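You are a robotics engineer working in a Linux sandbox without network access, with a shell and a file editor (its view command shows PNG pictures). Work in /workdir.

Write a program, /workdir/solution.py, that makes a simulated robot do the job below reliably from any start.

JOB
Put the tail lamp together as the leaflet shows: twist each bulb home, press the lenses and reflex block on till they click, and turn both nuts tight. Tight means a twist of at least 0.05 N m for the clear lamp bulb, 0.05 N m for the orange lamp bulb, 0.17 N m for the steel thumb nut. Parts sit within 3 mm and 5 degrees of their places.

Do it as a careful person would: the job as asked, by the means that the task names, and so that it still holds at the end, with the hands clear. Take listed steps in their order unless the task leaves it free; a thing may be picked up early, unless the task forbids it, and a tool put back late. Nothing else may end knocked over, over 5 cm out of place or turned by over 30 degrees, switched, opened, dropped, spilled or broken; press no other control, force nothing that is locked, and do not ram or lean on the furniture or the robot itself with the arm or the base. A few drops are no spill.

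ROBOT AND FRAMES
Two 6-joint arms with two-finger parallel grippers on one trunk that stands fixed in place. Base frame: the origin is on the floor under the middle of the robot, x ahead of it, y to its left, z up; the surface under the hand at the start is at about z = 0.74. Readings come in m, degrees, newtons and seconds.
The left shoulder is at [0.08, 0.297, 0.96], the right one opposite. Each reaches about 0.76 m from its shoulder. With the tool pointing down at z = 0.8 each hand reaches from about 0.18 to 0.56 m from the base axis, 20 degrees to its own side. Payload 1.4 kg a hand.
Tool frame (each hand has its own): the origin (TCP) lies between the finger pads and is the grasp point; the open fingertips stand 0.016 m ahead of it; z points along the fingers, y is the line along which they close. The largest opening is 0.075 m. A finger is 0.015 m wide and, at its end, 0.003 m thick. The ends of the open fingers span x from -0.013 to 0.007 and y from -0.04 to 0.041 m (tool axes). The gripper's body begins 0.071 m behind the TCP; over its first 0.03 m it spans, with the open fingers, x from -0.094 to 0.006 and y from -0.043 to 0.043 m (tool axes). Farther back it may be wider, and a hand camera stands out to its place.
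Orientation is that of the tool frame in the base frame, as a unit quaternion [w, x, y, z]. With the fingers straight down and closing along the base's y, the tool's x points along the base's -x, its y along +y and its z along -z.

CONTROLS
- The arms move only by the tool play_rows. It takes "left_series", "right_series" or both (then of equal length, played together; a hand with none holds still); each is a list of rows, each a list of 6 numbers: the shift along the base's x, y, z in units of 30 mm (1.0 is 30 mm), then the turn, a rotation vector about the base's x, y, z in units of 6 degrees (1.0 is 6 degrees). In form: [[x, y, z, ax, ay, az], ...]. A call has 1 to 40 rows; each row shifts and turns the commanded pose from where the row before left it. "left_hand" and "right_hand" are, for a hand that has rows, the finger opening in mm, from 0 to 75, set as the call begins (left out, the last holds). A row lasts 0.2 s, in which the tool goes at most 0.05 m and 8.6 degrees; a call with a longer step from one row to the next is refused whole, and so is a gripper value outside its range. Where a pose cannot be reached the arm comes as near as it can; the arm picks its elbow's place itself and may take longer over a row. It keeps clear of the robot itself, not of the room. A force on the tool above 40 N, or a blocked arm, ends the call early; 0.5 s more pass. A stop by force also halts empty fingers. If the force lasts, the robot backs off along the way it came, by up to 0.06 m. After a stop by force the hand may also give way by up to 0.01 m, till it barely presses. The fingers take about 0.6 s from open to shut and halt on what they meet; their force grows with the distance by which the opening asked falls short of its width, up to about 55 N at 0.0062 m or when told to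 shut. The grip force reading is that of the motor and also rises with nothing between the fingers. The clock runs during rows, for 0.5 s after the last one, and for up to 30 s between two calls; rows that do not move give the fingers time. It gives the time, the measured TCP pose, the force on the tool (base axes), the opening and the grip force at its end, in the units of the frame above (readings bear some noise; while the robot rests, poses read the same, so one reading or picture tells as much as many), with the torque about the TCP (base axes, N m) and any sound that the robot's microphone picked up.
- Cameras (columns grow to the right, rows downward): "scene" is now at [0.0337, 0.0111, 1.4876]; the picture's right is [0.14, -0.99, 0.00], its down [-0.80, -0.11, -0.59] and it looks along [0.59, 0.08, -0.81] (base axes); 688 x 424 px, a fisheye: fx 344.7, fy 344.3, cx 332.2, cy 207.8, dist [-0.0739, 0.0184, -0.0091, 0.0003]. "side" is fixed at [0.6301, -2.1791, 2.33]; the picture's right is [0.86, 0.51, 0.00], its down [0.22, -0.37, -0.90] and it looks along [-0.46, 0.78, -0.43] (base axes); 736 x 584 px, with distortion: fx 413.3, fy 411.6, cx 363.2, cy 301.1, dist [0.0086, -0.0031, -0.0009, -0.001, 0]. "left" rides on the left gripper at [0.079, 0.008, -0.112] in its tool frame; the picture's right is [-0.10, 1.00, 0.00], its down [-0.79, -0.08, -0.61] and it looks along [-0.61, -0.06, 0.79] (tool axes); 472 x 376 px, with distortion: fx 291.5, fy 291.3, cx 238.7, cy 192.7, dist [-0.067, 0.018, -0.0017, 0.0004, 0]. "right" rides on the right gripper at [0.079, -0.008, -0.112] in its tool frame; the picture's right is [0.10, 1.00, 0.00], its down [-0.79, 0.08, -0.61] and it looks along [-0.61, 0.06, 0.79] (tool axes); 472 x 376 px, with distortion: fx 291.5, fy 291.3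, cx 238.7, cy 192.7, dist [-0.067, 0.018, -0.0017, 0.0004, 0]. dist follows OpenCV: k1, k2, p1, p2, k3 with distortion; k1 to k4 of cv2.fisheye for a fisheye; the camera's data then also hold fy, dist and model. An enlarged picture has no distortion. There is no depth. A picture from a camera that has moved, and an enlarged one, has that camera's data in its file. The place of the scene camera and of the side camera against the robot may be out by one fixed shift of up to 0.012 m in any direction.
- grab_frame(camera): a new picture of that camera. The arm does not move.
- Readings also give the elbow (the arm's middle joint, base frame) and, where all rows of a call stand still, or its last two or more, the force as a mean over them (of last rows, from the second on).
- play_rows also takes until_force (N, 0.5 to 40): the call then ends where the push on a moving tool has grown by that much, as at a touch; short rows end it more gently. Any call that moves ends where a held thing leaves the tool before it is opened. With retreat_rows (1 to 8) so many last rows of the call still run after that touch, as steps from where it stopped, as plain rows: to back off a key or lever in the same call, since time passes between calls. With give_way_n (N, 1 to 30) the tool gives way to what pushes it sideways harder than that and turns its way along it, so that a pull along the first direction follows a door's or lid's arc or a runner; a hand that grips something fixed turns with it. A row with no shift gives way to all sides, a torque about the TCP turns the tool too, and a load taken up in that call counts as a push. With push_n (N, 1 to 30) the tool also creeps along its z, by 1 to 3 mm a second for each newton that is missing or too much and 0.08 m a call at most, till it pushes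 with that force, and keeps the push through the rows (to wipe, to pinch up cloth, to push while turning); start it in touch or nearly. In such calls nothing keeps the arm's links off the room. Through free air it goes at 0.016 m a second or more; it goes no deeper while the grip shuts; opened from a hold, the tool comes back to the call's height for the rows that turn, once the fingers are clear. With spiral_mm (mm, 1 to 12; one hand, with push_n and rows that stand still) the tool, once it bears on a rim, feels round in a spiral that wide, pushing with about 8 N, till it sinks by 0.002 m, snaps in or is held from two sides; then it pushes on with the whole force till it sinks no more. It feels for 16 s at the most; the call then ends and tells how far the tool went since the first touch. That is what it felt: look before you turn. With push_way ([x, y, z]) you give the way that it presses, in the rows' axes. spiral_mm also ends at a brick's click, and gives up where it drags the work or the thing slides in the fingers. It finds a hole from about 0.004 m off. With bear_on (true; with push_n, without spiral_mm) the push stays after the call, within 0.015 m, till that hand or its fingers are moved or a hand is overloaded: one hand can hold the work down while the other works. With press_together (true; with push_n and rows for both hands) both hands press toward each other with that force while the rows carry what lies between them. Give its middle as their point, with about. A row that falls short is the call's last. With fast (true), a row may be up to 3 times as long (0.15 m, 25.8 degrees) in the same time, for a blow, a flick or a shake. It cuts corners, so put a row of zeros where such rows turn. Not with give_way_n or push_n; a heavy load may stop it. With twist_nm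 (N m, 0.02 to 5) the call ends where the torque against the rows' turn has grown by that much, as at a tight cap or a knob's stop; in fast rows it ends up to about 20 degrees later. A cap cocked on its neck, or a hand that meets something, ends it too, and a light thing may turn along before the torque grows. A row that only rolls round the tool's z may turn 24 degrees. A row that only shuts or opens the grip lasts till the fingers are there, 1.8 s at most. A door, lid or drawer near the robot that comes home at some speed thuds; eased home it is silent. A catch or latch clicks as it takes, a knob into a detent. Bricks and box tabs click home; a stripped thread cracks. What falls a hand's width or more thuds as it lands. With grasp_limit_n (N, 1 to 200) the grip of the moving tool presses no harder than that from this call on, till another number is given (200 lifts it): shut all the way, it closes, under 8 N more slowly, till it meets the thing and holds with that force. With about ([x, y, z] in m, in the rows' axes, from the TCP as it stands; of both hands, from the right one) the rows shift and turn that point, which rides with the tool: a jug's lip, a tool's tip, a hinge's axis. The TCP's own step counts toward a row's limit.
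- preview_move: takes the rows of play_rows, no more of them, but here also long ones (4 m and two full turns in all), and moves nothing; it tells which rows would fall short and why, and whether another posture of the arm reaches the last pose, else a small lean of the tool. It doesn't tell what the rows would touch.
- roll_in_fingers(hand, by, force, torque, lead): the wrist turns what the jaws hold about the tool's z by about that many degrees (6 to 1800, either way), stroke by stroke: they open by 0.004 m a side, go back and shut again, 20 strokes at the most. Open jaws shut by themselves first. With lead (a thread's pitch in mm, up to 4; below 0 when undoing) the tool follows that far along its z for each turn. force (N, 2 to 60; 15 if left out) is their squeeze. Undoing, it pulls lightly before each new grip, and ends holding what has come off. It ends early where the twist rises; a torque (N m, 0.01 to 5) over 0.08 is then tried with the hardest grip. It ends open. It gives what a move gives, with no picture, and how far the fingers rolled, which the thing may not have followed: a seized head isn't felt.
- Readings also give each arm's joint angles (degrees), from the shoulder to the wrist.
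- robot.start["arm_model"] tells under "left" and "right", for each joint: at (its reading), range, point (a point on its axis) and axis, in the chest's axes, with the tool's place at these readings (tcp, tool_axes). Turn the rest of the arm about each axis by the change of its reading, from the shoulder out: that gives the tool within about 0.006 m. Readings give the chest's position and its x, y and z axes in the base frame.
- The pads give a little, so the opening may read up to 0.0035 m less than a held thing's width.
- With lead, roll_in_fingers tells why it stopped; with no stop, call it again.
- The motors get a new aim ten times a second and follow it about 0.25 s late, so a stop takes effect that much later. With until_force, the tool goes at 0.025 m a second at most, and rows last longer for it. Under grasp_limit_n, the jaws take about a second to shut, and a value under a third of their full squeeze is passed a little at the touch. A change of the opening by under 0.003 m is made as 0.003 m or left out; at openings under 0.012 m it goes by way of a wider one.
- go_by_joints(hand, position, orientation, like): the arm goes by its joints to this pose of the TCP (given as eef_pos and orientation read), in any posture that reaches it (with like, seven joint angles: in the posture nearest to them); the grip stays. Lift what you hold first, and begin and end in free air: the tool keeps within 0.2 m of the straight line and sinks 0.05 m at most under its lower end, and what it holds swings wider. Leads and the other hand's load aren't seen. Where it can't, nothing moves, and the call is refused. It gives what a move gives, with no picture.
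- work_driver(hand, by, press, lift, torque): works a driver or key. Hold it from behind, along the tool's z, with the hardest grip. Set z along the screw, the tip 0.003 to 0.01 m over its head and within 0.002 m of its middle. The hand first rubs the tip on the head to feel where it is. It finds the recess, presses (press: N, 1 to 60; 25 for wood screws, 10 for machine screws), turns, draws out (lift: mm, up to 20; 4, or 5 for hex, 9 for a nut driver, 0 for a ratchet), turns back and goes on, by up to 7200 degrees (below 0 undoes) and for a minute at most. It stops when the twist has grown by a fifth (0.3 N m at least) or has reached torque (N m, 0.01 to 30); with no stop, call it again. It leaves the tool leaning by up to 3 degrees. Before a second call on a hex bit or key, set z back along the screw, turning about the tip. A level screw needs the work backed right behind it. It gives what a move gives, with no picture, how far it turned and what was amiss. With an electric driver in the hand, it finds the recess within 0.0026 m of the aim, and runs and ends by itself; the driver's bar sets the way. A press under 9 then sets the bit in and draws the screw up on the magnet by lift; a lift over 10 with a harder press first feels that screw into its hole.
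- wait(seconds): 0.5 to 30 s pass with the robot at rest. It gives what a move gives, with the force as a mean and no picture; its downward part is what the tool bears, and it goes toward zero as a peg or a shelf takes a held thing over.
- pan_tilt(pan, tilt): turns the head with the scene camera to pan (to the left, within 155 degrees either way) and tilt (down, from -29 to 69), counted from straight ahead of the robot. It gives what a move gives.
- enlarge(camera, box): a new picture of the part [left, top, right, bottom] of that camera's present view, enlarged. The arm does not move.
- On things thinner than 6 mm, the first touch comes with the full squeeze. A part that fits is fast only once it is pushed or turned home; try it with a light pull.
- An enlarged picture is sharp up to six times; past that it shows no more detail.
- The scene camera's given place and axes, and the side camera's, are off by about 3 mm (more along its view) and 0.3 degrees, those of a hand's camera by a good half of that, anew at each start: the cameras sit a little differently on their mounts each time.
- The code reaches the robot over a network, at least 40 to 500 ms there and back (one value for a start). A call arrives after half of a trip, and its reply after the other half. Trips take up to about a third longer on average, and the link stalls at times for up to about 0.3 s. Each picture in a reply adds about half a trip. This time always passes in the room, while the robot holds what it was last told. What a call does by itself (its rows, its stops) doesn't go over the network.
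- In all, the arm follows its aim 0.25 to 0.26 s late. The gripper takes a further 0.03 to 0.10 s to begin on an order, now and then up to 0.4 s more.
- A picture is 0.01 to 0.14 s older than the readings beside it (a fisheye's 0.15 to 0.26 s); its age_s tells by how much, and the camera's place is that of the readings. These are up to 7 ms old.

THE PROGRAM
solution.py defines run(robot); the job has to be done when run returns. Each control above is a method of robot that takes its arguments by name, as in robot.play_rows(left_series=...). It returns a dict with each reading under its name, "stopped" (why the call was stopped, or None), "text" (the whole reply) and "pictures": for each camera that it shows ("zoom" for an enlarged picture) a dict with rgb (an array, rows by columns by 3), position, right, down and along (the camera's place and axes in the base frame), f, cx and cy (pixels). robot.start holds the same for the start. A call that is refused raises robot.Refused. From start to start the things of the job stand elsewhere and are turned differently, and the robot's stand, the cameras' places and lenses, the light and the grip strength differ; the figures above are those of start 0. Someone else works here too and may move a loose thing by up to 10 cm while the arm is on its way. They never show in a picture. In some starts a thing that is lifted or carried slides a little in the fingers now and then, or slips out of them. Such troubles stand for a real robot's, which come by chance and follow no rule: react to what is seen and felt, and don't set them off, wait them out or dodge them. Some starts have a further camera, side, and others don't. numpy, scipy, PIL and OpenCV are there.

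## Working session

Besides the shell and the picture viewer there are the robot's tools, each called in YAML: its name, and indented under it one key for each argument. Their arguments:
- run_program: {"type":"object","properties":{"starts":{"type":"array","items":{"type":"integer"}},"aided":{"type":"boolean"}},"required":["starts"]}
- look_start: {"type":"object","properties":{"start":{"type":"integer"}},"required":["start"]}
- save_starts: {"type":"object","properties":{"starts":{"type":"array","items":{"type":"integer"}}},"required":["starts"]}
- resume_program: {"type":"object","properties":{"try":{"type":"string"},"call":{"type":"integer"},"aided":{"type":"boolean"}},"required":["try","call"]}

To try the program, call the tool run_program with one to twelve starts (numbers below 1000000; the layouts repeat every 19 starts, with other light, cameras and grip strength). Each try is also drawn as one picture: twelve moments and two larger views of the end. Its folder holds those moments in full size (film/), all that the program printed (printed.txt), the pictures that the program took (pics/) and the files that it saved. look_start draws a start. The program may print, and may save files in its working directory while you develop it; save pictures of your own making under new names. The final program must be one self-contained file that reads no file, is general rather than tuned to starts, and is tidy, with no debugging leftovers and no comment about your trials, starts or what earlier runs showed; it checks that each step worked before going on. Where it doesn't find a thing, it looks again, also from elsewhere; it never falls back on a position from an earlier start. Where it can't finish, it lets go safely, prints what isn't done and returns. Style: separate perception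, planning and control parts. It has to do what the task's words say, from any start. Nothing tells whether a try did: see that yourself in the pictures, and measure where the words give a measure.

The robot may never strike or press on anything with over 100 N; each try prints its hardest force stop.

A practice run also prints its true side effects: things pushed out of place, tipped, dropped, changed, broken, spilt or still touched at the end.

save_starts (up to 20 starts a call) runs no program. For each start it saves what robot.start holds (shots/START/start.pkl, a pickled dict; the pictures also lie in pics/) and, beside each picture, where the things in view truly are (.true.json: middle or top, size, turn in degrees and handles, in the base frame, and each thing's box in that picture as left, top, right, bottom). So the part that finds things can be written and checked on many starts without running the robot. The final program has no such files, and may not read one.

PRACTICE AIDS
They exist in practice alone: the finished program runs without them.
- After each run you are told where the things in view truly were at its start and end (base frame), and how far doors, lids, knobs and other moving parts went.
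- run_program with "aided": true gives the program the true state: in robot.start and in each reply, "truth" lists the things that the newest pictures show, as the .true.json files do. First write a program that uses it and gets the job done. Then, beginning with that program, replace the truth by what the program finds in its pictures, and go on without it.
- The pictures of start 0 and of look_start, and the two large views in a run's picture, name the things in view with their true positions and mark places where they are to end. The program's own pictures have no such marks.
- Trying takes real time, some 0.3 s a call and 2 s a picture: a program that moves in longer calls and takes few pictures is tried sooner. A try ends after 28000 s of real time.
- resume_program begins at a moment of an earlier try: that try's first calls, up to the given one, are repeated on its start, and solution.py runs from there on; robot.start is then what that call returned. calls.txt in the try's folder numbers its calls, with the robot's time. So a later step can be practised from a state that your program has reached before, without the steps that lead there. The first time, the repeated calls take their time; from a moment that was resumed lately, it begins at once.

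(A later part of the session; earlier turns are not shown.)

run_program:
  starts: [289,290,291,292,293,294,295,100007,200004,300020,400016,500003]

```text
start 289: the program ran to its end; ended at 1752 s after 1190 calls; force stops 0; side effects: none; picture: runs/052_start289/film.png
truly, at the start (base frame, m): lamp back plate middle [0.536, 0.027, 0.758], turned -93.0 degrees; lamp reflector middle [0.389, 0.268, 0.751], turned 94.0 degrees; lamp reflector middle [0.539, 0.358, 0.751], turned -110.0 degrees; lamp reflector middle [0.407, 0.446, 0.751], turned 51.0 degrees; lamp reflector middle [0.631, 0.369, 0.751], turned -127.0 degrees; lamp rim middle [0.656, 0.047, 0.746], turned -93.0 degrees; clear lamp bulb middle [0.443, -0.043, 0.751], turned 88.0 degrees; orange lamp bulb middle [0.48, 0.077, 0.751], turned -12.0 degrees; clear lamp bulb middle [0.358, -0.163, 0.751], turned -137.0 degrees; clear lamp bulb middle [0.584, 0.27, 0.751], turned -86.0 degrees; red lens middle [0.522, -0.318, 0.769], turned 42.0 degrees; orange lens middle [0.447, -0.216, 0.769], turned 152.0 degrees; clear lens middle [0.417, -0.305, 0.769], turned -9.0 degrees; red lens middle [0.667, -0.356, 0.769], turned 104.0 degrees; red reflex block middle [0.556, -0.214, 0.753], turned 139.0 degrees; steel thumb nut middle [0.473, 0.459, 0.748], turned 40.0 degrees
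truly, at the end (base frame, m): lamp back plate middle [0.528, 0.032, 0.758], turned -97.0 degrees; lamp reflector middle [0.541, 0.143, 0.769], turned 79.0 degrees; lamp reflector middle [0.526, 0.016, 0.769], turned -165.0 degrees; lamp reflector middle [0.533, 0.08, 0.769], turned -22.0 degrees; lamp reflector middle [0.518, -0.047, 0.769], turned 168.0 degrees; lamp rim middle [0.528, 0.032, 0.758], turned -97.0 degrees; clear lamp bulb middle [0.518, -0.047, 0.782], turned 83.0 degrees; orange lamp bulb middle [0.533, 0.08, 0.782], turned 113.0 degrees; clear lamp bulb middle [0.526, 0.016, 0.782], turned 131.0 degrees; red lens middle [0.518, -0.047, 0.781], turned 173.0 degrees; orange lens middle [0.533, 0.08, 0.781], turned 83.0 degrees; clear lens middle [0.526, 0.016, 0.781], turned -7.0 degrees; red lens middle [0.541, 0.143, 0.781], turned 83.0 degrees; red reflex block middle [0.512, -0.094, 0.765], turned -97.0 degrees; steel thumb nut middle [0.508, -0.135, 0.772], turned -42.0 degrees; steel thumb nut middle [0.548, 0.199, 0.772], turned 175.0 degrees
The tail lamp is put together.

start 290: the program ran to its end; ended at 2167 s after 1270 calls; force stops 0; side effects: none; picture: runs/052_start290/film.png
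truly, at the start (base frame, m): lamp back plate middle [0.543, 0.058, 0.758], turned -92.0 degrees; lamp reflector middle [0.423, 0.367, 0.751], turned -100.0 degrees; lamp reflector middle [0.374, 0.24, 0.751], turned -98.0 degrees; lamp reflector middle [0.566, 0.383, 0.751], turned 176.0 degrees; lamp reflector middle [0.668, 0.443, 0.751], turned -16.0 degrees; lamp rim middle [0.677, 0.058, 0.746], turned -97.0 degrees; clear lamp bulb middle [0.679, 0.315, 0.751], turned 139.0 degrees; orange lamp bulb middle [0.454, 0.238, 0.751], turned -90.0 degrees; clear lamp bulb middle [0.43, -0.03, 0.751], turned 146.0 degrees; clear lamp bulb middle [0.368, 0.153, 0.751], turned 162.0 degrees; red lens middle [0.627, -0.278, 0.769], turned -115.0 degrees; orange lens middle [0.46, -0.183, 0.769], turned -96.0 degrees; clear lens middle [0.436, -0.315, 0.769], turned 92.0 degrees; red lens middle [0.645, -0.407, 0.769], turned 4.0 degrees; red reflex block middle [0.431, -0.105, 0.753], turned 106.0 degrees; steel thumb nut middle [0.6, 0.299, 0.748], turned -37.0 degrees
truly, at the end (base frame, m): lamp back plate middle [0.53, 0.065, 0.758], turned -98.0 degrees; lamp reflector middle [0.546, 0.176, 0.769], turned -127.0 degrees; lamp reflector middle [0.536, 0.113, 0.769], turned -127.0 degrees; lamp reflector middle [0.527, 0.049, 0.769], turned 124.0 degrees; lamp rim middle [0.53, 0.064, 0.758], turned -98.0 degrees; clear lamp bulb middle [0.528, 0.049, 0.782], turned 36.0 degrees; orange lamp bulb middle [0.537, 0.113, 0.782], turned 138.0 degrees; clear lamp bulb middle [0.546, 0.176, 0.782], turned -13.0 degrees; clear lamp bulb middle [0.519, -0.014, 0.782], turned 79.0 degrees; red lens middle [0.519, -0.014, 0.781], turned -8.0 degrees; orange lens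 middle [0.537, 0.113, 0.781], turned -8.0 degrees; clear lens middle [0.528, 0.049, 0.781], turned 82.0 degrees; red lens middle [0.546, 0.176, 0.781], turned 82.0 degrees; red reflex block middle [0.512, -0.061, 0.765], turned 82.0 degrees; steel thumb nut middle [0.507, -0.101, 0.772], turned -103.0 degrees
The tail lamp is put together.

start 291: the program ran to its end; ended at 919 s after 1161 calls; force stops 0; side effects: tl lens on the floor; picture: runs/052_start291/film.png
truly, at the start (base frame, m): lamp back plate middle [0.535, -0.05, 0.758], turned -90.0 degrees; lamp reflector middle [0.374, 0.003, 0.751], turned -5.0 degrees; lamp reflector middle [0.467, 0.242, 0.751], turned 72.0 degrees; lamp reflector middle [0.333, 0.129, 0.751], turned 46.0 degrees; lamp reflector middle [0.413, 0.32, 0.751], turned 18.0 degrees; lamp rim middle [0.649, -0.001, 0.746], turned 89.0 degrees; clear lamp bulb middle [0.346, -0.179, 0.751], turned -22.0 degrees; orange lamp bulb middle [0.448, -0.132, 0.751], turned -94.0 degrees; clear lamp bulb middle [0.383, -0.149, 0.751], turned -144.0 degrees; clear lamp bulb middle [0.406, 0.141, 0.751], turned -151.0 degrees; red lens middle [0.413, -0.325, 0.769], turned 18.0 degrees; orange lens middle [0.677, -0.322, 0.769], turned -1.0 degrees; clear lens middle [0.503, -0.285, 0.769], turned 100.0 degrees; red lens middle [0.616, -0.449, 0.769], turned 11.0 degrees; red reflex block middle [0.441, -0.209, 0.753], turned -99.0 degrees; steel thumb nut middle [0.385, 0.39, 0.748], turned -72.0 degrees
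truly, at the end (base frame, m): lamp back plate middle [0.524, -0.044, 0.758], turned -97.0 degrees; lamp reflector middle [0.514, -0.124, 0.769], turned -39.0 degrees; lamp reflector middle [0.53, 0.003, 0.769], turned 33.0 degrees; lamp reflector middle [0.523, -0.06, 0.769], turned 18.0 degrees; lamp reflector middle [0.537, 0.067, 0.769], turned -20.0 degrees; lamp rim middle [0.649, -0.001, 0.746], turned 89.0 degrees; clear lamp bulb middle [0.538, 0.067, 0.782], turned 18.0 degrees; orange lamp bulb middle [0.53, 0.003, 0.782], turned 31.0 degrees; clear lamp bulb middle [0.514, -0.124, 0.782], turned 118.0 degrees; clear lamp bulb middle [0.522, -0.06, 0.782], turned 62.0 degrees; orange lens middle [0.53, 0.003, 0.781], turned 83.0 degrees; clear lens middle [0.522, -0.06, 0.781], turned 83.0 degrees; red lens middle [0.514, -0.124, 0.781], turned 83.0 degrees; red reflex block middle [0.431, -0.197, 0.753], turned -96.0 degrees; steel thumb nut middle [0.385, 0.39, 0.748], turned -72.0 degrees; steel thumb nut middle [0.738, 0.257, 0.748], turned 77.0 degrees
Mishap: the lens slipped out of the fingers.
Mishap: no part for the STOP lens is in sight and in reach.
Mishap: no part for the STOP lens is in sight and in reach.
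Mishap: no part for the STOP lens is in sight and in reach.
Mishap: no part for the STOP lens is in sight and in reach.
Mishap: no part for the STOP lens is in sight and in reach.
Mishap: no part for the STOP lens is in sight and in reach.
Mishap: no part for the STOP lens is in sight and in reach.
Mishap: no part for the STOP lens is in sight and in reach.
Mishap: no part for the STOP lens is in sight and in reach.
Mishap: no part for the STOP lens is in sight and in reach.
Mishap: no part for the STOP lens is in sight and in reach.
Mishap: no part for the STOP lens is in sight and in reach.
Mishap: no part for the STOP lens is in sight and in reach.
Mishap: no part for the STOP lens is in sight and in reach.
Mishap: no part for the STOP lens is in sight and in reach.
Mishap: no part for the STOP lens is in sight and in reach.
Mishap: no part for the STOP lens is in sight and in reach.
Mishap: no part for the STOP lens is in sight and in reach.
Mishap: no part for the STOP lens is in sight and in reach.
Mishap: no part for the STOP lens is in sight and in reach.
Mishap: no part for the STOP lens is in sight and in reach.
Mishap: no part for the STOP lens is in sight and in reach.
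Mishap: no part for the STOP lens is in sight and in reach.
Mishap: no part for the STOP lens is in sight and in reach.
Mishap: no part for the STOP lens is in sight and in reach.
Mishap: no part for the STOP lens is in sight and in reach.
Mishap: no part for the STOP lens is in sight and in reach.
Mishap: no part for the STOP lens is in sight and in reach.
Mishap: no part for the STOP lens is in sight and in reach.
Mishap: no part for the STOP lens is in sight and in reach.
Not done: STOP lens, reflex block, lamp rim, left nut, right nut.

start 292: the program ran to its end; ended at 1943 s after 1206 calls; force stops 0; side effects: none; picture: runs/052_start292/film.png
truly, at the start (base frame, m): lamp back plate middle [0.519, 0.019, 0.758], turned -95.0 degrees; lamp reflector middle [0.424, 0.372, 0.751], turned -3.0 degrees; lamp reflector middle [0.364, 0.071, 0.751], turned -22.0 degrees; lamp reflector middle [0.54, 0.361, 0.751], turned 33.0 degrees; lamp reflector middle [0.358, 0.194, 0.751], turned 82.0 degrees; lamp rim middle [0.658, 0.008, 0.746], turned -87.0 degrees; clear lamp bulb middle [0.51, 0.25, 0.751], turned -32.0 degrees; orange lamp bulb middle [0.374, -0.319, 0.751], turned -114.0 degrees; clear lamp bulb middle [0.366, -0.242, 0.751], turned -153.0 degrees; clear lamp bulb middle [0.389, -0.078, 0.751], turned 174.0 degrees; red lens middle [0.473, -0.245, 0.769], turned -46.0 degrees; orange lens middle [0.574, -0.231, 0.769], turned 8.0 degrees; clear lens middle [0.492, -0.37, 0.769], turned 70.0 degrees; red lens middle [0.675, -0.319, 0.769], turned -170.0 degrees; red reflex block middle [0.378, -0.456, 0.753], turned -163.0 degrees; steel thumb nut middle [0.691, 0.282, 0.748], turned 176.0 degrees
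truly, at the end (base frame, m): lamp back plate middle [0.516, 0.023, 0.758], turned -97.0 degrees; lamp reflector middle [0.522, 0.07, 0.769], turned -51.0 degrees; lamp reflector middle [0.506, -0.057, 0.769], turned -51.0 degrees; lamp reflector middle [0.515, 0.007, 0.769], turned -24.0 degrees; lamp reflector middle [0.531, 0.134, 0.769], turned 85.0 degrees; lamp rim middle [0.517, 0.023, 0.758], turned -97.0 degrees; clear lamp bulb middle [0.531, 0.134, 0.782], turned 36.0 degrees; clear lamp bulb middle [0.514, 0.007, 0.782], turned 94.0 degrees; red lens middle [0.506, -0.056, 0.781], turned -7.0 degrees; orange lens middle [0.522, 0.071, 0.781], turned -97.0 degrees; clear lens middle [0.514, 0.007, 0.781], turned 83.0 degrees; red lens middle [0.531, 0.134, 0.781], turned -8.0 degrees; red reflex block middle [0.5, -0.103, 0.765], turned -98.0 degrees; steel thumb nut middle [0.495, -0.144, 0.772], turned 119.0 degrees
The tail lamp is put together.

start 293: the program ran to its end; ended at 1790 s after 1250 calls; force stops 0; side effects: none; picture: runs/052_start293/film.png
truly, at the start (base frame, m): lamp back plate middle [0.592, -0.05, 0.758], turned -91.0 degrees; lamp reflector middle [0.569, 0.211, 0.751], turned -16.0 degrees; lamp reflector middle [0.427, -0.092, 0.751], turned -161.0 degrees; lamp reflector middle [0.451, 0.338, 0.751], turned 26.0 degrees; lamp reflector middle [0.408, 0.032, 0.751], turned -172.0 degrees; lamp rim middle [0.727, -0.067, 0.746], turned -87.0 degrees; clear lamp bulb middle [0.445, -0.316, 0.751], turned 177.0 degrees; orange lamp bulb middle [0.498, 0.22, 0.751], turned 129.0 degrees; clear lamp bulb middle [0.676, 0.17, 0.751], turned -22.0 degrees; clear lamp bulb middle [0.498, 0.13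, 0.751], turned 150.0 degrees; red lens middle [0.577, -0.498, 0.769], turned -38.0 degrees; orange lens middle [0.468, -0.43, 0.769], turned 16.0 degrees; clear lens middle [0.565, -0.316, 0.769], turned -92.0 degrees; red lens middle [0.447, -0.204, 0.769], turned -69.0 degrees; red reflex block middle [0.641, -0.314, 0.753], turned -9.0 degrees; steel thumb nut middle [0.69, 0.23, 0.748], turned -54.0 degrees
truly, at the end (base frame, m): lamp back plate middle [0.541, -0.059, 0.758], turned -98.0 degrees; lamp reflector middle [0.547, -0.012, 0.769], turned -64.0 degrees; lamp reflector middle [0.53, -0.139, 0.769], turned -177.0 degrees; lamp reflector middle [0.556, 0.051, 0.769], turned -13.0 degrees; lamp reflector middle [0.538, -0.075, 0.769], turned 179.0 degrees; lamp rim middle [0.54, -0.059, 0.758], turned -98.0 degrees; orange lamp bulb middle [0.547, -0.012, 0.782], turned 158.0 degrees; clear lamp bulb middle [0.556, 0.052, 0.782], turned 22.0 degrees; clear lamp bulb middle [0.53, -0.138, 0.782], turned 71.0 degrees; red lens middle [0.556, 0.052, 0.781], turned 82.0 degrees; orange lens middle [0.547, -0.012, 0.781], turned 82.0 degrees; clear lens middle [0.538, -0.075, 0.781], turned -98.0 degrees; red lens middle [0.53, -0.138, 0.781], turned -8.0 degrees; red reflex block middle [0.523, -0.185, 0.765], turned 82.0 degrees; steel thumb nut middle [0.564, 0.107, 0.772], turned -149.0 degrees; steel thumb nut middle [0.518, -0.226, 0.772], turned 22.0 degrees
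The tail lamp is put together.

start 294: the program ran to its end; ended at 2538 s after 1372 calls; force stops 0; side effects: none; picture: runs/052_start294/film.png
truly, at the start (base frame, m): lamp back plate middle [0.597, -0.007, 0.758], turned -87.0 degrees; lamp reflector middle [0.514, 0.426, 0.751], turned -18.0 degrees; lamp reflector middle [0.723, 0.332, 0.751], turned -135.0 degrees; lamp reflector middle [0.567, 0.311, 0.751], turned 59.0 degrees; lamp rim middle [0.7, 0.0, 0.746], turned -90.0 degrees; clear lamp bulb middle [0.428, 0.066, 0.751], turned -160.0 degrees; orange lamp bulb middle [0.459, -0.046, 0.751], turned -122.0 degrees; clear lamp bulb middle [0.44, 0.187, 0.751], turned -65.0 degrees; clear lamp bulb middle [0.444, 0.354, 0.751], turned -34.0 degrees; red lens middle [0.52, -0.311, 0.769], turned 68.0 degrees; orange lens middle [0.488, -0.217, 0.769], turned 122.0 degrees; clear lens middle [0.462, -0.4, 0.769], turned 107.0 degrees; red lens middle [0.638, -0.252, 0.769], turned 38.0 degrees; red reflex block middle [0.489, -0.107, 0.753], turned -52.0 degrees; steel thumb nut middle [0.492, 0.193, 0.748], turned -74.0 degrees; steel thumb nut middle [0.519, 0.043, 0.748], turned -80.0 degrees
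truly, at the end (base frame, m): lamp back plate middle [0.54, -0.015, 0.758], turned -94.0 degrees; lamp reflector middle [0.549, 0.098, 0.769], turned -61.0 degrees; lamp reflector middle [0.535, -0.095, 0.769], turned -177.0 degrees; lamp reflector middle [0.539, -0.031, 0.769], turned 98.0 degrees; lamp reflector middle [0.544, 0.033, 0.769], turned 3.0 degrees; lamp rim middle [0.54, -0.015, 0.758], turned -94.0 degrees; clear lamp bulb middle [0.534, -0.094, 0.782], turned -171.0 degrees; orange lamp bulb middle [0.544, 0.033, 0.782], turned -39.0 degrees; clear lamp bulb middle [0.549, 0.097, 0.782], turned 11.0 degrees; clear lamp bulb middle [0.539, -0.03, 0.782], turned 81.0 degrees; red lens middle [0.534, -0.094, 0.781], turned 176.0 degrees; orange lens middle [0.544, 0.033, 0.781], turned 176.0 degrees; clear lens middle [0.539, -0.03, 0.781], turned 175.0 degrees; red lens middle [0.549, 0.097, 0.781], turned -4.0 degrees; red reflex block middle [0.531, -0.141, 0.765], turned 86.0 degrees; steel thumb nut middle [0.553, 0.153, 0.772], turned -158.0 degrees
Mishap: the nut may have been moved.
The tail lamp is put together.

start 295: the program ran to its end; ended at 2550 s after 1543 calls; force stops 0; side effects: none; picture: runs/052_start295/film.png
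truly, at the start (base frame, m): lamp back plate middle [0.58, -0.018, 0.758], turned -46.0 degrees; lamp reflector middle [0.351, 0.162, 0.751], turned 50.0 degrees; lamp reflector middle [0.186, 0.153, 0.751], turned 133.0 degrees; lamp reflector middle [0.295, 0.253, 0.751], turned -20.0 degrees; lamp reflector middle [0.351, -0.04, 0.751], turned 31.0 degrees; lamp rim middle [0.618, 0.085, 0.746], turned -46.0 degrees; clear lamp bulb middle [0.561, -0.29, 0.75], turned -75.0 degrees; orange lamp bulb middle [0.291, 0.086, 0.751], turned -146.0 degrees; clear lamp bulb middle [0.413, -0.074, 0.751], turned 127.0 degrees; clear lamp bulb middle [0.305, 0.018, 0.751], turned 163.0 degrees; red lens middle [0.791, -0.149, 0.769], turned 13.0 degrees; orange lens middle [0.63, -0.239, 0.769], turned 152.0 degrees; clear lens middle [0.538, -0.185, 0.769], turned 152.0 degrees; red lens middle [0.743, -0.278, 0.769], turned -120.0 degrees; red reflex block middle [0.72, -0.383, 0.753], turned 46.0 degrees; steel thumb nut middle [0.434, 0.263, 0.748], turned -34.0 degrees
truly, at the end (base frame, m): lamp back plate middle [0.419, 0.132, 0.758], turned -50.0 degrees; lamp reflector middle [0.345, 0.217, 0.769], turned 58.0 degrees; lamp reflector middle [0.471, 0.071, 0.769], turned -6.0 degrees; lamp reflector middle [0.387, 0.169, 0.769], turned -21.0 degrees; lamp reflector middle [0.428, 0.119, 0.769], turned 56.0 degrees; lamp rim middle [0.419, 0.131, 0.758], turned -49.0 degrees; clear lamp bulb middle [0.346, 0.217, 0.782], turned 25.0 degrees; orange lamp bulb middle [0.387, 0.168, 0.782], turned 156.0 degrees; clear lamp bulb middle [0.47, 0.071, 0.782], turned -130.0 degrees; clear lamp bulb middle [0.429, 0.12, 0.782], turned 170.0 degrees; red lens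 middle [0.47, 0.071, 0.781], turned 40.0 degrees; orange lens middle [0.387, 0.168, 0.781], turned -140.0 degrees; clear lens middle [0.429, 0.12, 0.781], turned -140.0 degrees; red lens middle [0.346, 0.217, 0.781], turned -50.0 degrees; red reflex block middle [0.501, 0.035, 0.765], turned 130.0 degrees; steel thumb nut middle [0.31, 0.26, 0.772], turned 47.0 degrees
The tail lamp is put together.

start 100007: the program ran to its end; ended at 2433 s after 1561 calls; force stops 0; side effects: none; picture: runs/052_start100007/film.png
truly, at the start (base frame, m): lamp back plate middle [0.58, -0.018, 0.758], turned -46.0 degrees; lamp reflector middle [0.351, 0.163, 0.751], turned 50.0 degrees; lamp reflector middle [0.186, 0.153, 0.751], turned 134.0 degrees; lamp reflector middle [0.295, 0.253, 0.751], turned -20.0 degrees; lamp reflector middle [0.351, -0.039, 0.751], turned 31.0 degrees; lamp rim middle [0.618, 0.085, 0.746], turned -45.0 degrees; clear lamp bulb middle [0.562, -0.29, 0.75], turned -75.0 degrees; orange lamp bulb middle [0.291, 0.086, 0.751], turned -146.0 degrees; clear lamp bulb middle [0.413, -0.074, 0.751], turned 127.0 degrees; clear lamp bulb middle [0.305, 0.018, 0.751], turned 163.0 degrees; red lens middle [0.791, -0.149, 0.769], turned 13.0 degrees; orange lens middle [0.631, -0.239, 0.769], turned 152.0 degrees; clear lens middle [0.538, -0.184, 0.769], turned 152.0 degrees; red lens middle [0.743, -0.278, 0.769], turned -120.0 degrees; red reflex block middle [0.72, -0.383, 0.753], turned 46.0 degrees; steel thumb nut middle [0.433, 0.263, 0.748], turned -34.0 degrees
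truly, at the end (base frame, m): lamp back plate middle [0.408, 0.142, 0.758], turned -59.0 degrees; lamp reflector middle [0.351, 0.238, 0.769], turned 50.0 degrees; lamp reflector middle [0.383, 0.184, 0.769], turned -41.0 degrees; lamp reflector middle [0.416, 0.128, 0.769], turned 49.0 degrees; lamp rim middle [0.408, 0.142, 0.758], turned -59.0 degrees; clear lamp bulb middle [0.351, 0.238, 0.782], turned 19.0 degrees; orange lamp bulb middle [0.384, 0.183, 0.782], turned 157.0 degrees; clear lamp bulb middle [0.416, 0.128, 0.782], turned -129.0 degrees; clear lamp bulb middle [0.449, 0.073, 0.782], turned -130.0 degrees; red lens middle [0.449, 0.073, 0.781], turned 31.0 degrees; orange lens middle [0.384, 0.183, 0.781], turned -149.0 degrees; clear lens middle [0.416, 0.128, 0.781], turned -150.0 degrees; red lens middle [0.351, 0.238, 0.781], turned -59.0 degrees; red reflex block middle [0.473, 0.033, 0.765], turned 121.0 degrees; steel thumb nut middle [0.322, 0.286, 0.772], turned 2.0 degrees; steel thumb nut middle [0.494, -0.002, 0.772], turned -84.0 degrees
Mishap: something is in the left hand's way.
The tail lamp is put together.

start 200004: the program ran to its end; ended at 3026 s after 1622 calls; force stops 0; side effects: none; picture: runs/052_start200004/film.png
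truly, at the start (base frame, m): lamp back plate middle [0.58, -0.018, 0.758], turned -46.0 degrees; lamp reflector middle [0.351, 0.163, 0.751], turned 50.0 degrees; lamp reflector middle [0.186, 0.153, 0.751], turned 134.0 degrees; lamp reflector middle [0.295, 0.253, 0.751], turned -20.0 degrees; lamp reflector middle [0.351, -0.039, 0.751], turned 31.0 degrees; lamp rim middle [0.618, 0.085, 0.746], turned -45.0 degrees; clear lamp bulb middle [0.562, -0.29, 0.75], turned -75.0 degrees; orange lamp bulb middle [0.291, 0.086, 0.751], turned -146.0 degrees; clear lamp bulb middle [0.413, -0.074, 0.751], turned 127.0 degrees; clear lamp bulb middle [0.305, 0.018, 0.751], turned 163.0 degrees; red lens middle [0.791, -0.149, 0.769], turned 13.0 degrees; orange lens middle [0.631, -0.239, 0.769], turned 152.0 degrees; clear lens middle [0.538, -0.184, 0.769], turned 152.0 degrees; red lens middle [0.743, -0.278, 0.769], turned -120.0 degrees; red reflex block middle [0.72, -0.383, 0.753], turned 46.0 degrees; steel thumb nut middle [0.433, 0.263, 0.748], turned -34.0 degrees
truly, at the end (base frame, m): lamp back plate middle [0.42, 0.143, 0.758], turned -57.0 degrees; lamp reflector middle [0.359, 0.237, 0.769], turned 62.0 degrees; lamp reflector middle [0.394, 0.183, 0.769], turned -37.0 degrees; lamp reflector middle [0.429, 0.13, 0.769], turned 50.0 degrees; lamp rim middle [0.42, 0.143, 0.758], turned -57.0 degrees; clear lamp bulb middle [0.359, 0.236, 0.782], turned 53.0 degrees; orange lamp bulb middle [0.394, 0.183, 0.782], turned 138.0 degrees; clear lamp bulb middle [0.464, 0.076, 0.782], turned -137.0 degrees; clear lamp bulb middle [0.429, 0.129, 0.782], turned 163.0 degrees; red lens middle [0.464, 0.076, 0.781], turned 33.0 degrees; orange lens middle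 [0.394, 0.183, 0.781], turned -147.0 degrees; clear lens middle [0.429, 0.129, 0.781], turned -147.0 degrees; red lens middle [0.359, 0.236, 0.781], turned -57.0 degrees; red reflex block middle [0.49, 0.037, 0.765], turned 123.0 degrees; steel thumb nut middle [0.328, 0.283, 0.772], turned 36.0 degrees; steel thumb nut middle [0.512, 0.002, 0.772], turned -63.0 degrees
Mishap: something is in the right hand's way.
The tail lamp is put together.

start 300020: the program ran to its end; ended at 270 s after 332 calls; force stops 0; side effects: none; picture: runs/052_start300020/film.png
truly, at the start (base frame, m): lamp back plate middle [0.58, -0.018, 0.758], turned -46.0 degrees; lamp reflector middle [0.351, 0.163, 0.751], turned 50.0 degrees; lamp reflector middle [0.186, 0.153, 0.751], turned 134.0 degrees; lamp reflector middle [0.295, 0.253, 0.751], turned -20.0 degrees; lamp reflector middle [0.351, -0.039, 0.751], turned 31.0 degrees; lamp rim middle [0.618, 0.085, 0.746], turned -45.0 degrees; clear lamp bulb middle [0.562, -0.29, 0.75], turned -75.0 degrees; orange lamp bulb middle [0.291, 0.086, 0.751], turned -146.0 degrees; clear lamp bulb middle [0.413, -0.074, 0.751], turned 127.0 degrees; clear lamp bulb middle [0.305, 0.018, 0.751], turned 163.0 degrees; red lens middle [0.791, -0.149, 0.769], turned 13.0 degrees; orange lens middle [0.631, -0.239, 0.769], turned 152.0 degrees; clear lens middle [0.538, -0.184, 0.769], turned 152.0 degrees; red lens middle [0.743, -0.278, 0.769], turned -120.0 degrees; red reflex block middle [0.72, -0.383, 0.753], turned 46.0 degrees; steel thumb nut middle [0.433, 0.263, 0.748], turned -34.0 degrees
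truly, at the end (base frame, m): lamp back plate middle [0.58, -0.018, 0.758], turned -46.0 degrees; lamp reflector middle [0.351, 0.163, 0.751], turned 50.0 degrees; lamp reflector middle [0.186, 0.153, 0.751], turned 134.0 degrees; lamp reflector middle [0.295, 0.253, 0.751], turned -20.0 degrees; lamp reflector middle [0.351, -0.039, 0.751], turned 31.0 degrees; lamp rim middle [0.618, 0.085, 0.746], turned -45.0 degrees; clear lamp bulb middle [0.562, -0.29, 0.75], turned -75.0 degrees; orange lamp bulb middle [0.291, 0.086, 0.751], turned -146.0 degrees; clear lamp bulb middle [0.413, -0.074, 0.751], turned 127.0 degrees; clear lamp bulb middle [0.305, 0.018, 0.751], turned 163.0 degrees; red lens middle [0.791, -0.149, 0.769], turned 13.0 degrees; orange lens middle [0.631, -0.239, 0.769], turned 152.0 degrees; clear lens middle [0.538, -0.184, 0.769], turned 152.0 degrees; red lens middle [0.743, -0.278, 0.769], turned -120.0 degrees; red reflex block middle [0.72, -0.383, 0.753], turned 46.0 degrees; steel thumb nut middle [0.433, 0.263, 0.748], turned -34.0 degrees
Mishap: the back plate is not to be seen.
Mishap: the back plate is not to be seen.
Mishap: the back plate is not to be seen.
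Mishap: the back plate is not to be seen.
Mishap: the back plate is not to be seen.
Mishap: the back plate is not to be seen.
Mishap: the back plate is not to be seen.
Mishap: the back plate is not to be seen.
Mishap: the back plate is not to be seen.
Mishap: the back plate is not to be seen.
Mishap: the back plate is not to be seen.
Mishap: the back plate is not to be seen.
Mishap: the back plate is not to be seen.
Mishap: the back plate is not to be seen.
Mishap: the back plate is not to be seen.
Mishap: the back plate is not to be seen.
Mishap: the back plate is not to be seen.
Mishap: the back plate is not to be seen.
Mishap: the back plate is not to be seen.
Mishap: the back plate is not to be seen.
Mishap: the back plate is not to be seen.
Mishap: the back plate is not to be seen.
Mishap: the back plate is not to be seen.
Mishap: the back plate is not to be seen.
Mishap: the back plate is not to be seen.
Mishap: the back plate is not to be seen.
Mishap: the back plate is not to be seen.
Mishap: the back plate is not to be seen.
Mishap: the back plate is not to be seen.
Mishap: the back plate is not to be seen.
Not done: STOP reflector, TURN reflector, BACK reflector, TAIL reflector, TURN bulb, STOP bulb, BACK bulb, TAIL bulb, TURN lens, BACK lens, STOP lens, TAIL lens, reflex block, lamp rim, left nut, right nut.

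start 400016: the program ran to its end; ended at 1997 s after 1282 calls; force stops 0; side effects: none; picture: runs/052_start400016/film.png
truly, at the start (base frame, m): lamp back plate middle [0.597, -0.007, 0.758], turned -87.0 degrees; lamp reflector middle [0.514, 0.426, 0.751], turned -18.0 degrees; lamp reflector middle [0.723, 0.332, 0.751], turned -135.0 degrees; lamp reflector middle [0.567, 0.311, 0.751], turned 59.0 degrees; lamp rim middle [0.7, 0.0, 0.746], turned -90.0 degrees; clear lamp bulb middle [0.428, 0.066, 0.751], turned -160.0 degrees; orange lamp bulb middle [0.459, -0.046, 0.751], turned -122.0 degrees; clear lamp bulb middle [0.44, 0.187, 0.751], turned -65.0 degrees; clear lamp bulb middle [0.444, 0.354, 0.751], turned -34.0 degrees; red lens middle [0.52, -0.311, 0.769], turned 68.0 degrees; orange lens middle [0.488, -0.217, 0.769], turned 122.0 degrees; clear lens middle [0.462, -0.4, 0.769], turned 107.0 degrees; red lens middle [0.638, -0.252, 0.769], turned 38.0 degrees; red reflex block middle [0.489, -0.108, 0.753], turned -52.0 degrees; steel thumb nut middle [0.492, 0.192, 0.748], turned -74.0 degrees
truly, at the end (base frame, m): lamp back plate middle [0.557, -0.02, 0.758], turned -98.0 degrees; lamp reflector middle [0.572, 0.09, 0.769], turned -69.0 degrees; lamp reflector middle [0.547, -0.1, 0.769], turned 158.0 degrees; lamp reflector middle [0.555, -0.037, 0.769], turned 87.0 degrees; lamp reflector middle [0.563, 0.027, 0.769], turned 1.0 degrees; lamp rim middle [0.557, -0.021, 0.758], turned -98.0 degrees; clear lamp bulb middle [0.546, -0.1, 0.782], turned -156.0 degrees; orange lamp bulb middle [0.563, 0.027, 0.782], turned 0.0 degrees; clear lamp bulb middle [0.572, 0.091, 0.782], turned -3.0 degrees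; clear lamp bulb middle [0.555, -0.036, 0.782], turned 74.0 degrees; red lens middle [0.546, -0.1, 0.781], turned 172.0 degrees; orange lens middle [0.563, 0.027, 0.781], turned 82.0 degrees; clear lens middle [0.555, -0.036, 0.781], turned 82.0 degrees; red lens middle [0.572, 0.091, 0.781], turned -8.0 degrees; red reflex block middle [0.54, -0.146, 0.765], turned 82.0 degrees; steel thumb nut middle [0.535, -0.187, 0.772], turned -166.0 degrees
Mishap: the lens does not show where it should be.
The tail lamp is put together.

start 500003: the program ran to its end; ended at 1913 s after 1086 calls; force stops 0; side effects: none; picture: runs/052_start500003/film.png
truly, at the start (base frame, m): lamp back plate middle [0.464, -0.064, 0.758], turned -87.0 degrees; lamp reflector middle [0.33, 0.133, 0.751], turned -11.0 degrees; lamp reflector middle [0.334, 0.271, 0.751], turned 128.0 degrees; lamp reflector middle [0.486, 0.407, 0.751], turned 43.0 degrees; lamp reflector middle [0.685, 0.329, 0.751], turned 26.0 degrees; lamp rim middle [0.578, -0.037, 0.746], turned -93.0 degrees; clear lamp bulb middle [0.379, 0.184, 0.751], turned -123.0 degrees; orange lamp bulb middle [0.317, 0.064, 0.751], turned -175.0 degrees; clear lamp bulb middle [0.485, 0.216, 0.751], turned -106.0 degrees; clear lamp bulb middle [0.618, 0.262, 0.751], turned 50.0 degrees; red lens middle [0.582, -0.301, 0.769], turned -17.0 degrees; orange lens middle [0.402, -0.338, 0.769], turned 26.0 degrees; red lens middle [0.579, -0.407, 0.769], turned -64.0 degrees; red reflex block middle [0.358, -0.192, 0.753], turned 65.0 degrees; steel thumb nut middle [0.539, 0.277, 0.748], turned -69.0 degrees
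truly, at the end (base frame, m): lamp back plate middle [0.457, -0.058, 0.758], turned -87.0 degrees; lamp reflector middle [0.451, 0.054, 0.769], turned -7.0 degrees; lamp reflector middle [0.454, -0.01, 0.769], turned 102.0 degrees; lamp reflector middle [0.457, -0.074, 0.769], turned -23.0 degrees; lamp reflector middle [0.461, -0.137, 0.769], turned -21.0 degrees; lamp rim middle [0.457, -0.058, 0.758], turned -87.0 degrees; clear lamp bulb middle [0.458, -0.074, 0.782], turned 94.0 degrees; red lens middle [0.461, -0.138, 0.781], turned 93.0 degrees; orange lens middle [0.455, -0.01, 0.781], turned 93.0 degrees; clear lens middle [0.458, -0.074, 0.781], turned -177.0 degrees; red lens middle [0.452, 0.054, 0.781], turned 3.0 degrees; red reflex block middle [0.463, -0.185, 0.765], turned 93.0 degrees; steel thumb nut middle [0.465, -0.226, 0.772], turned 47.0 degrees; steel thumb nut middle [0.449, 0.11, 0.772], turned 52.0 degrees
The tail lamp is put together.
```

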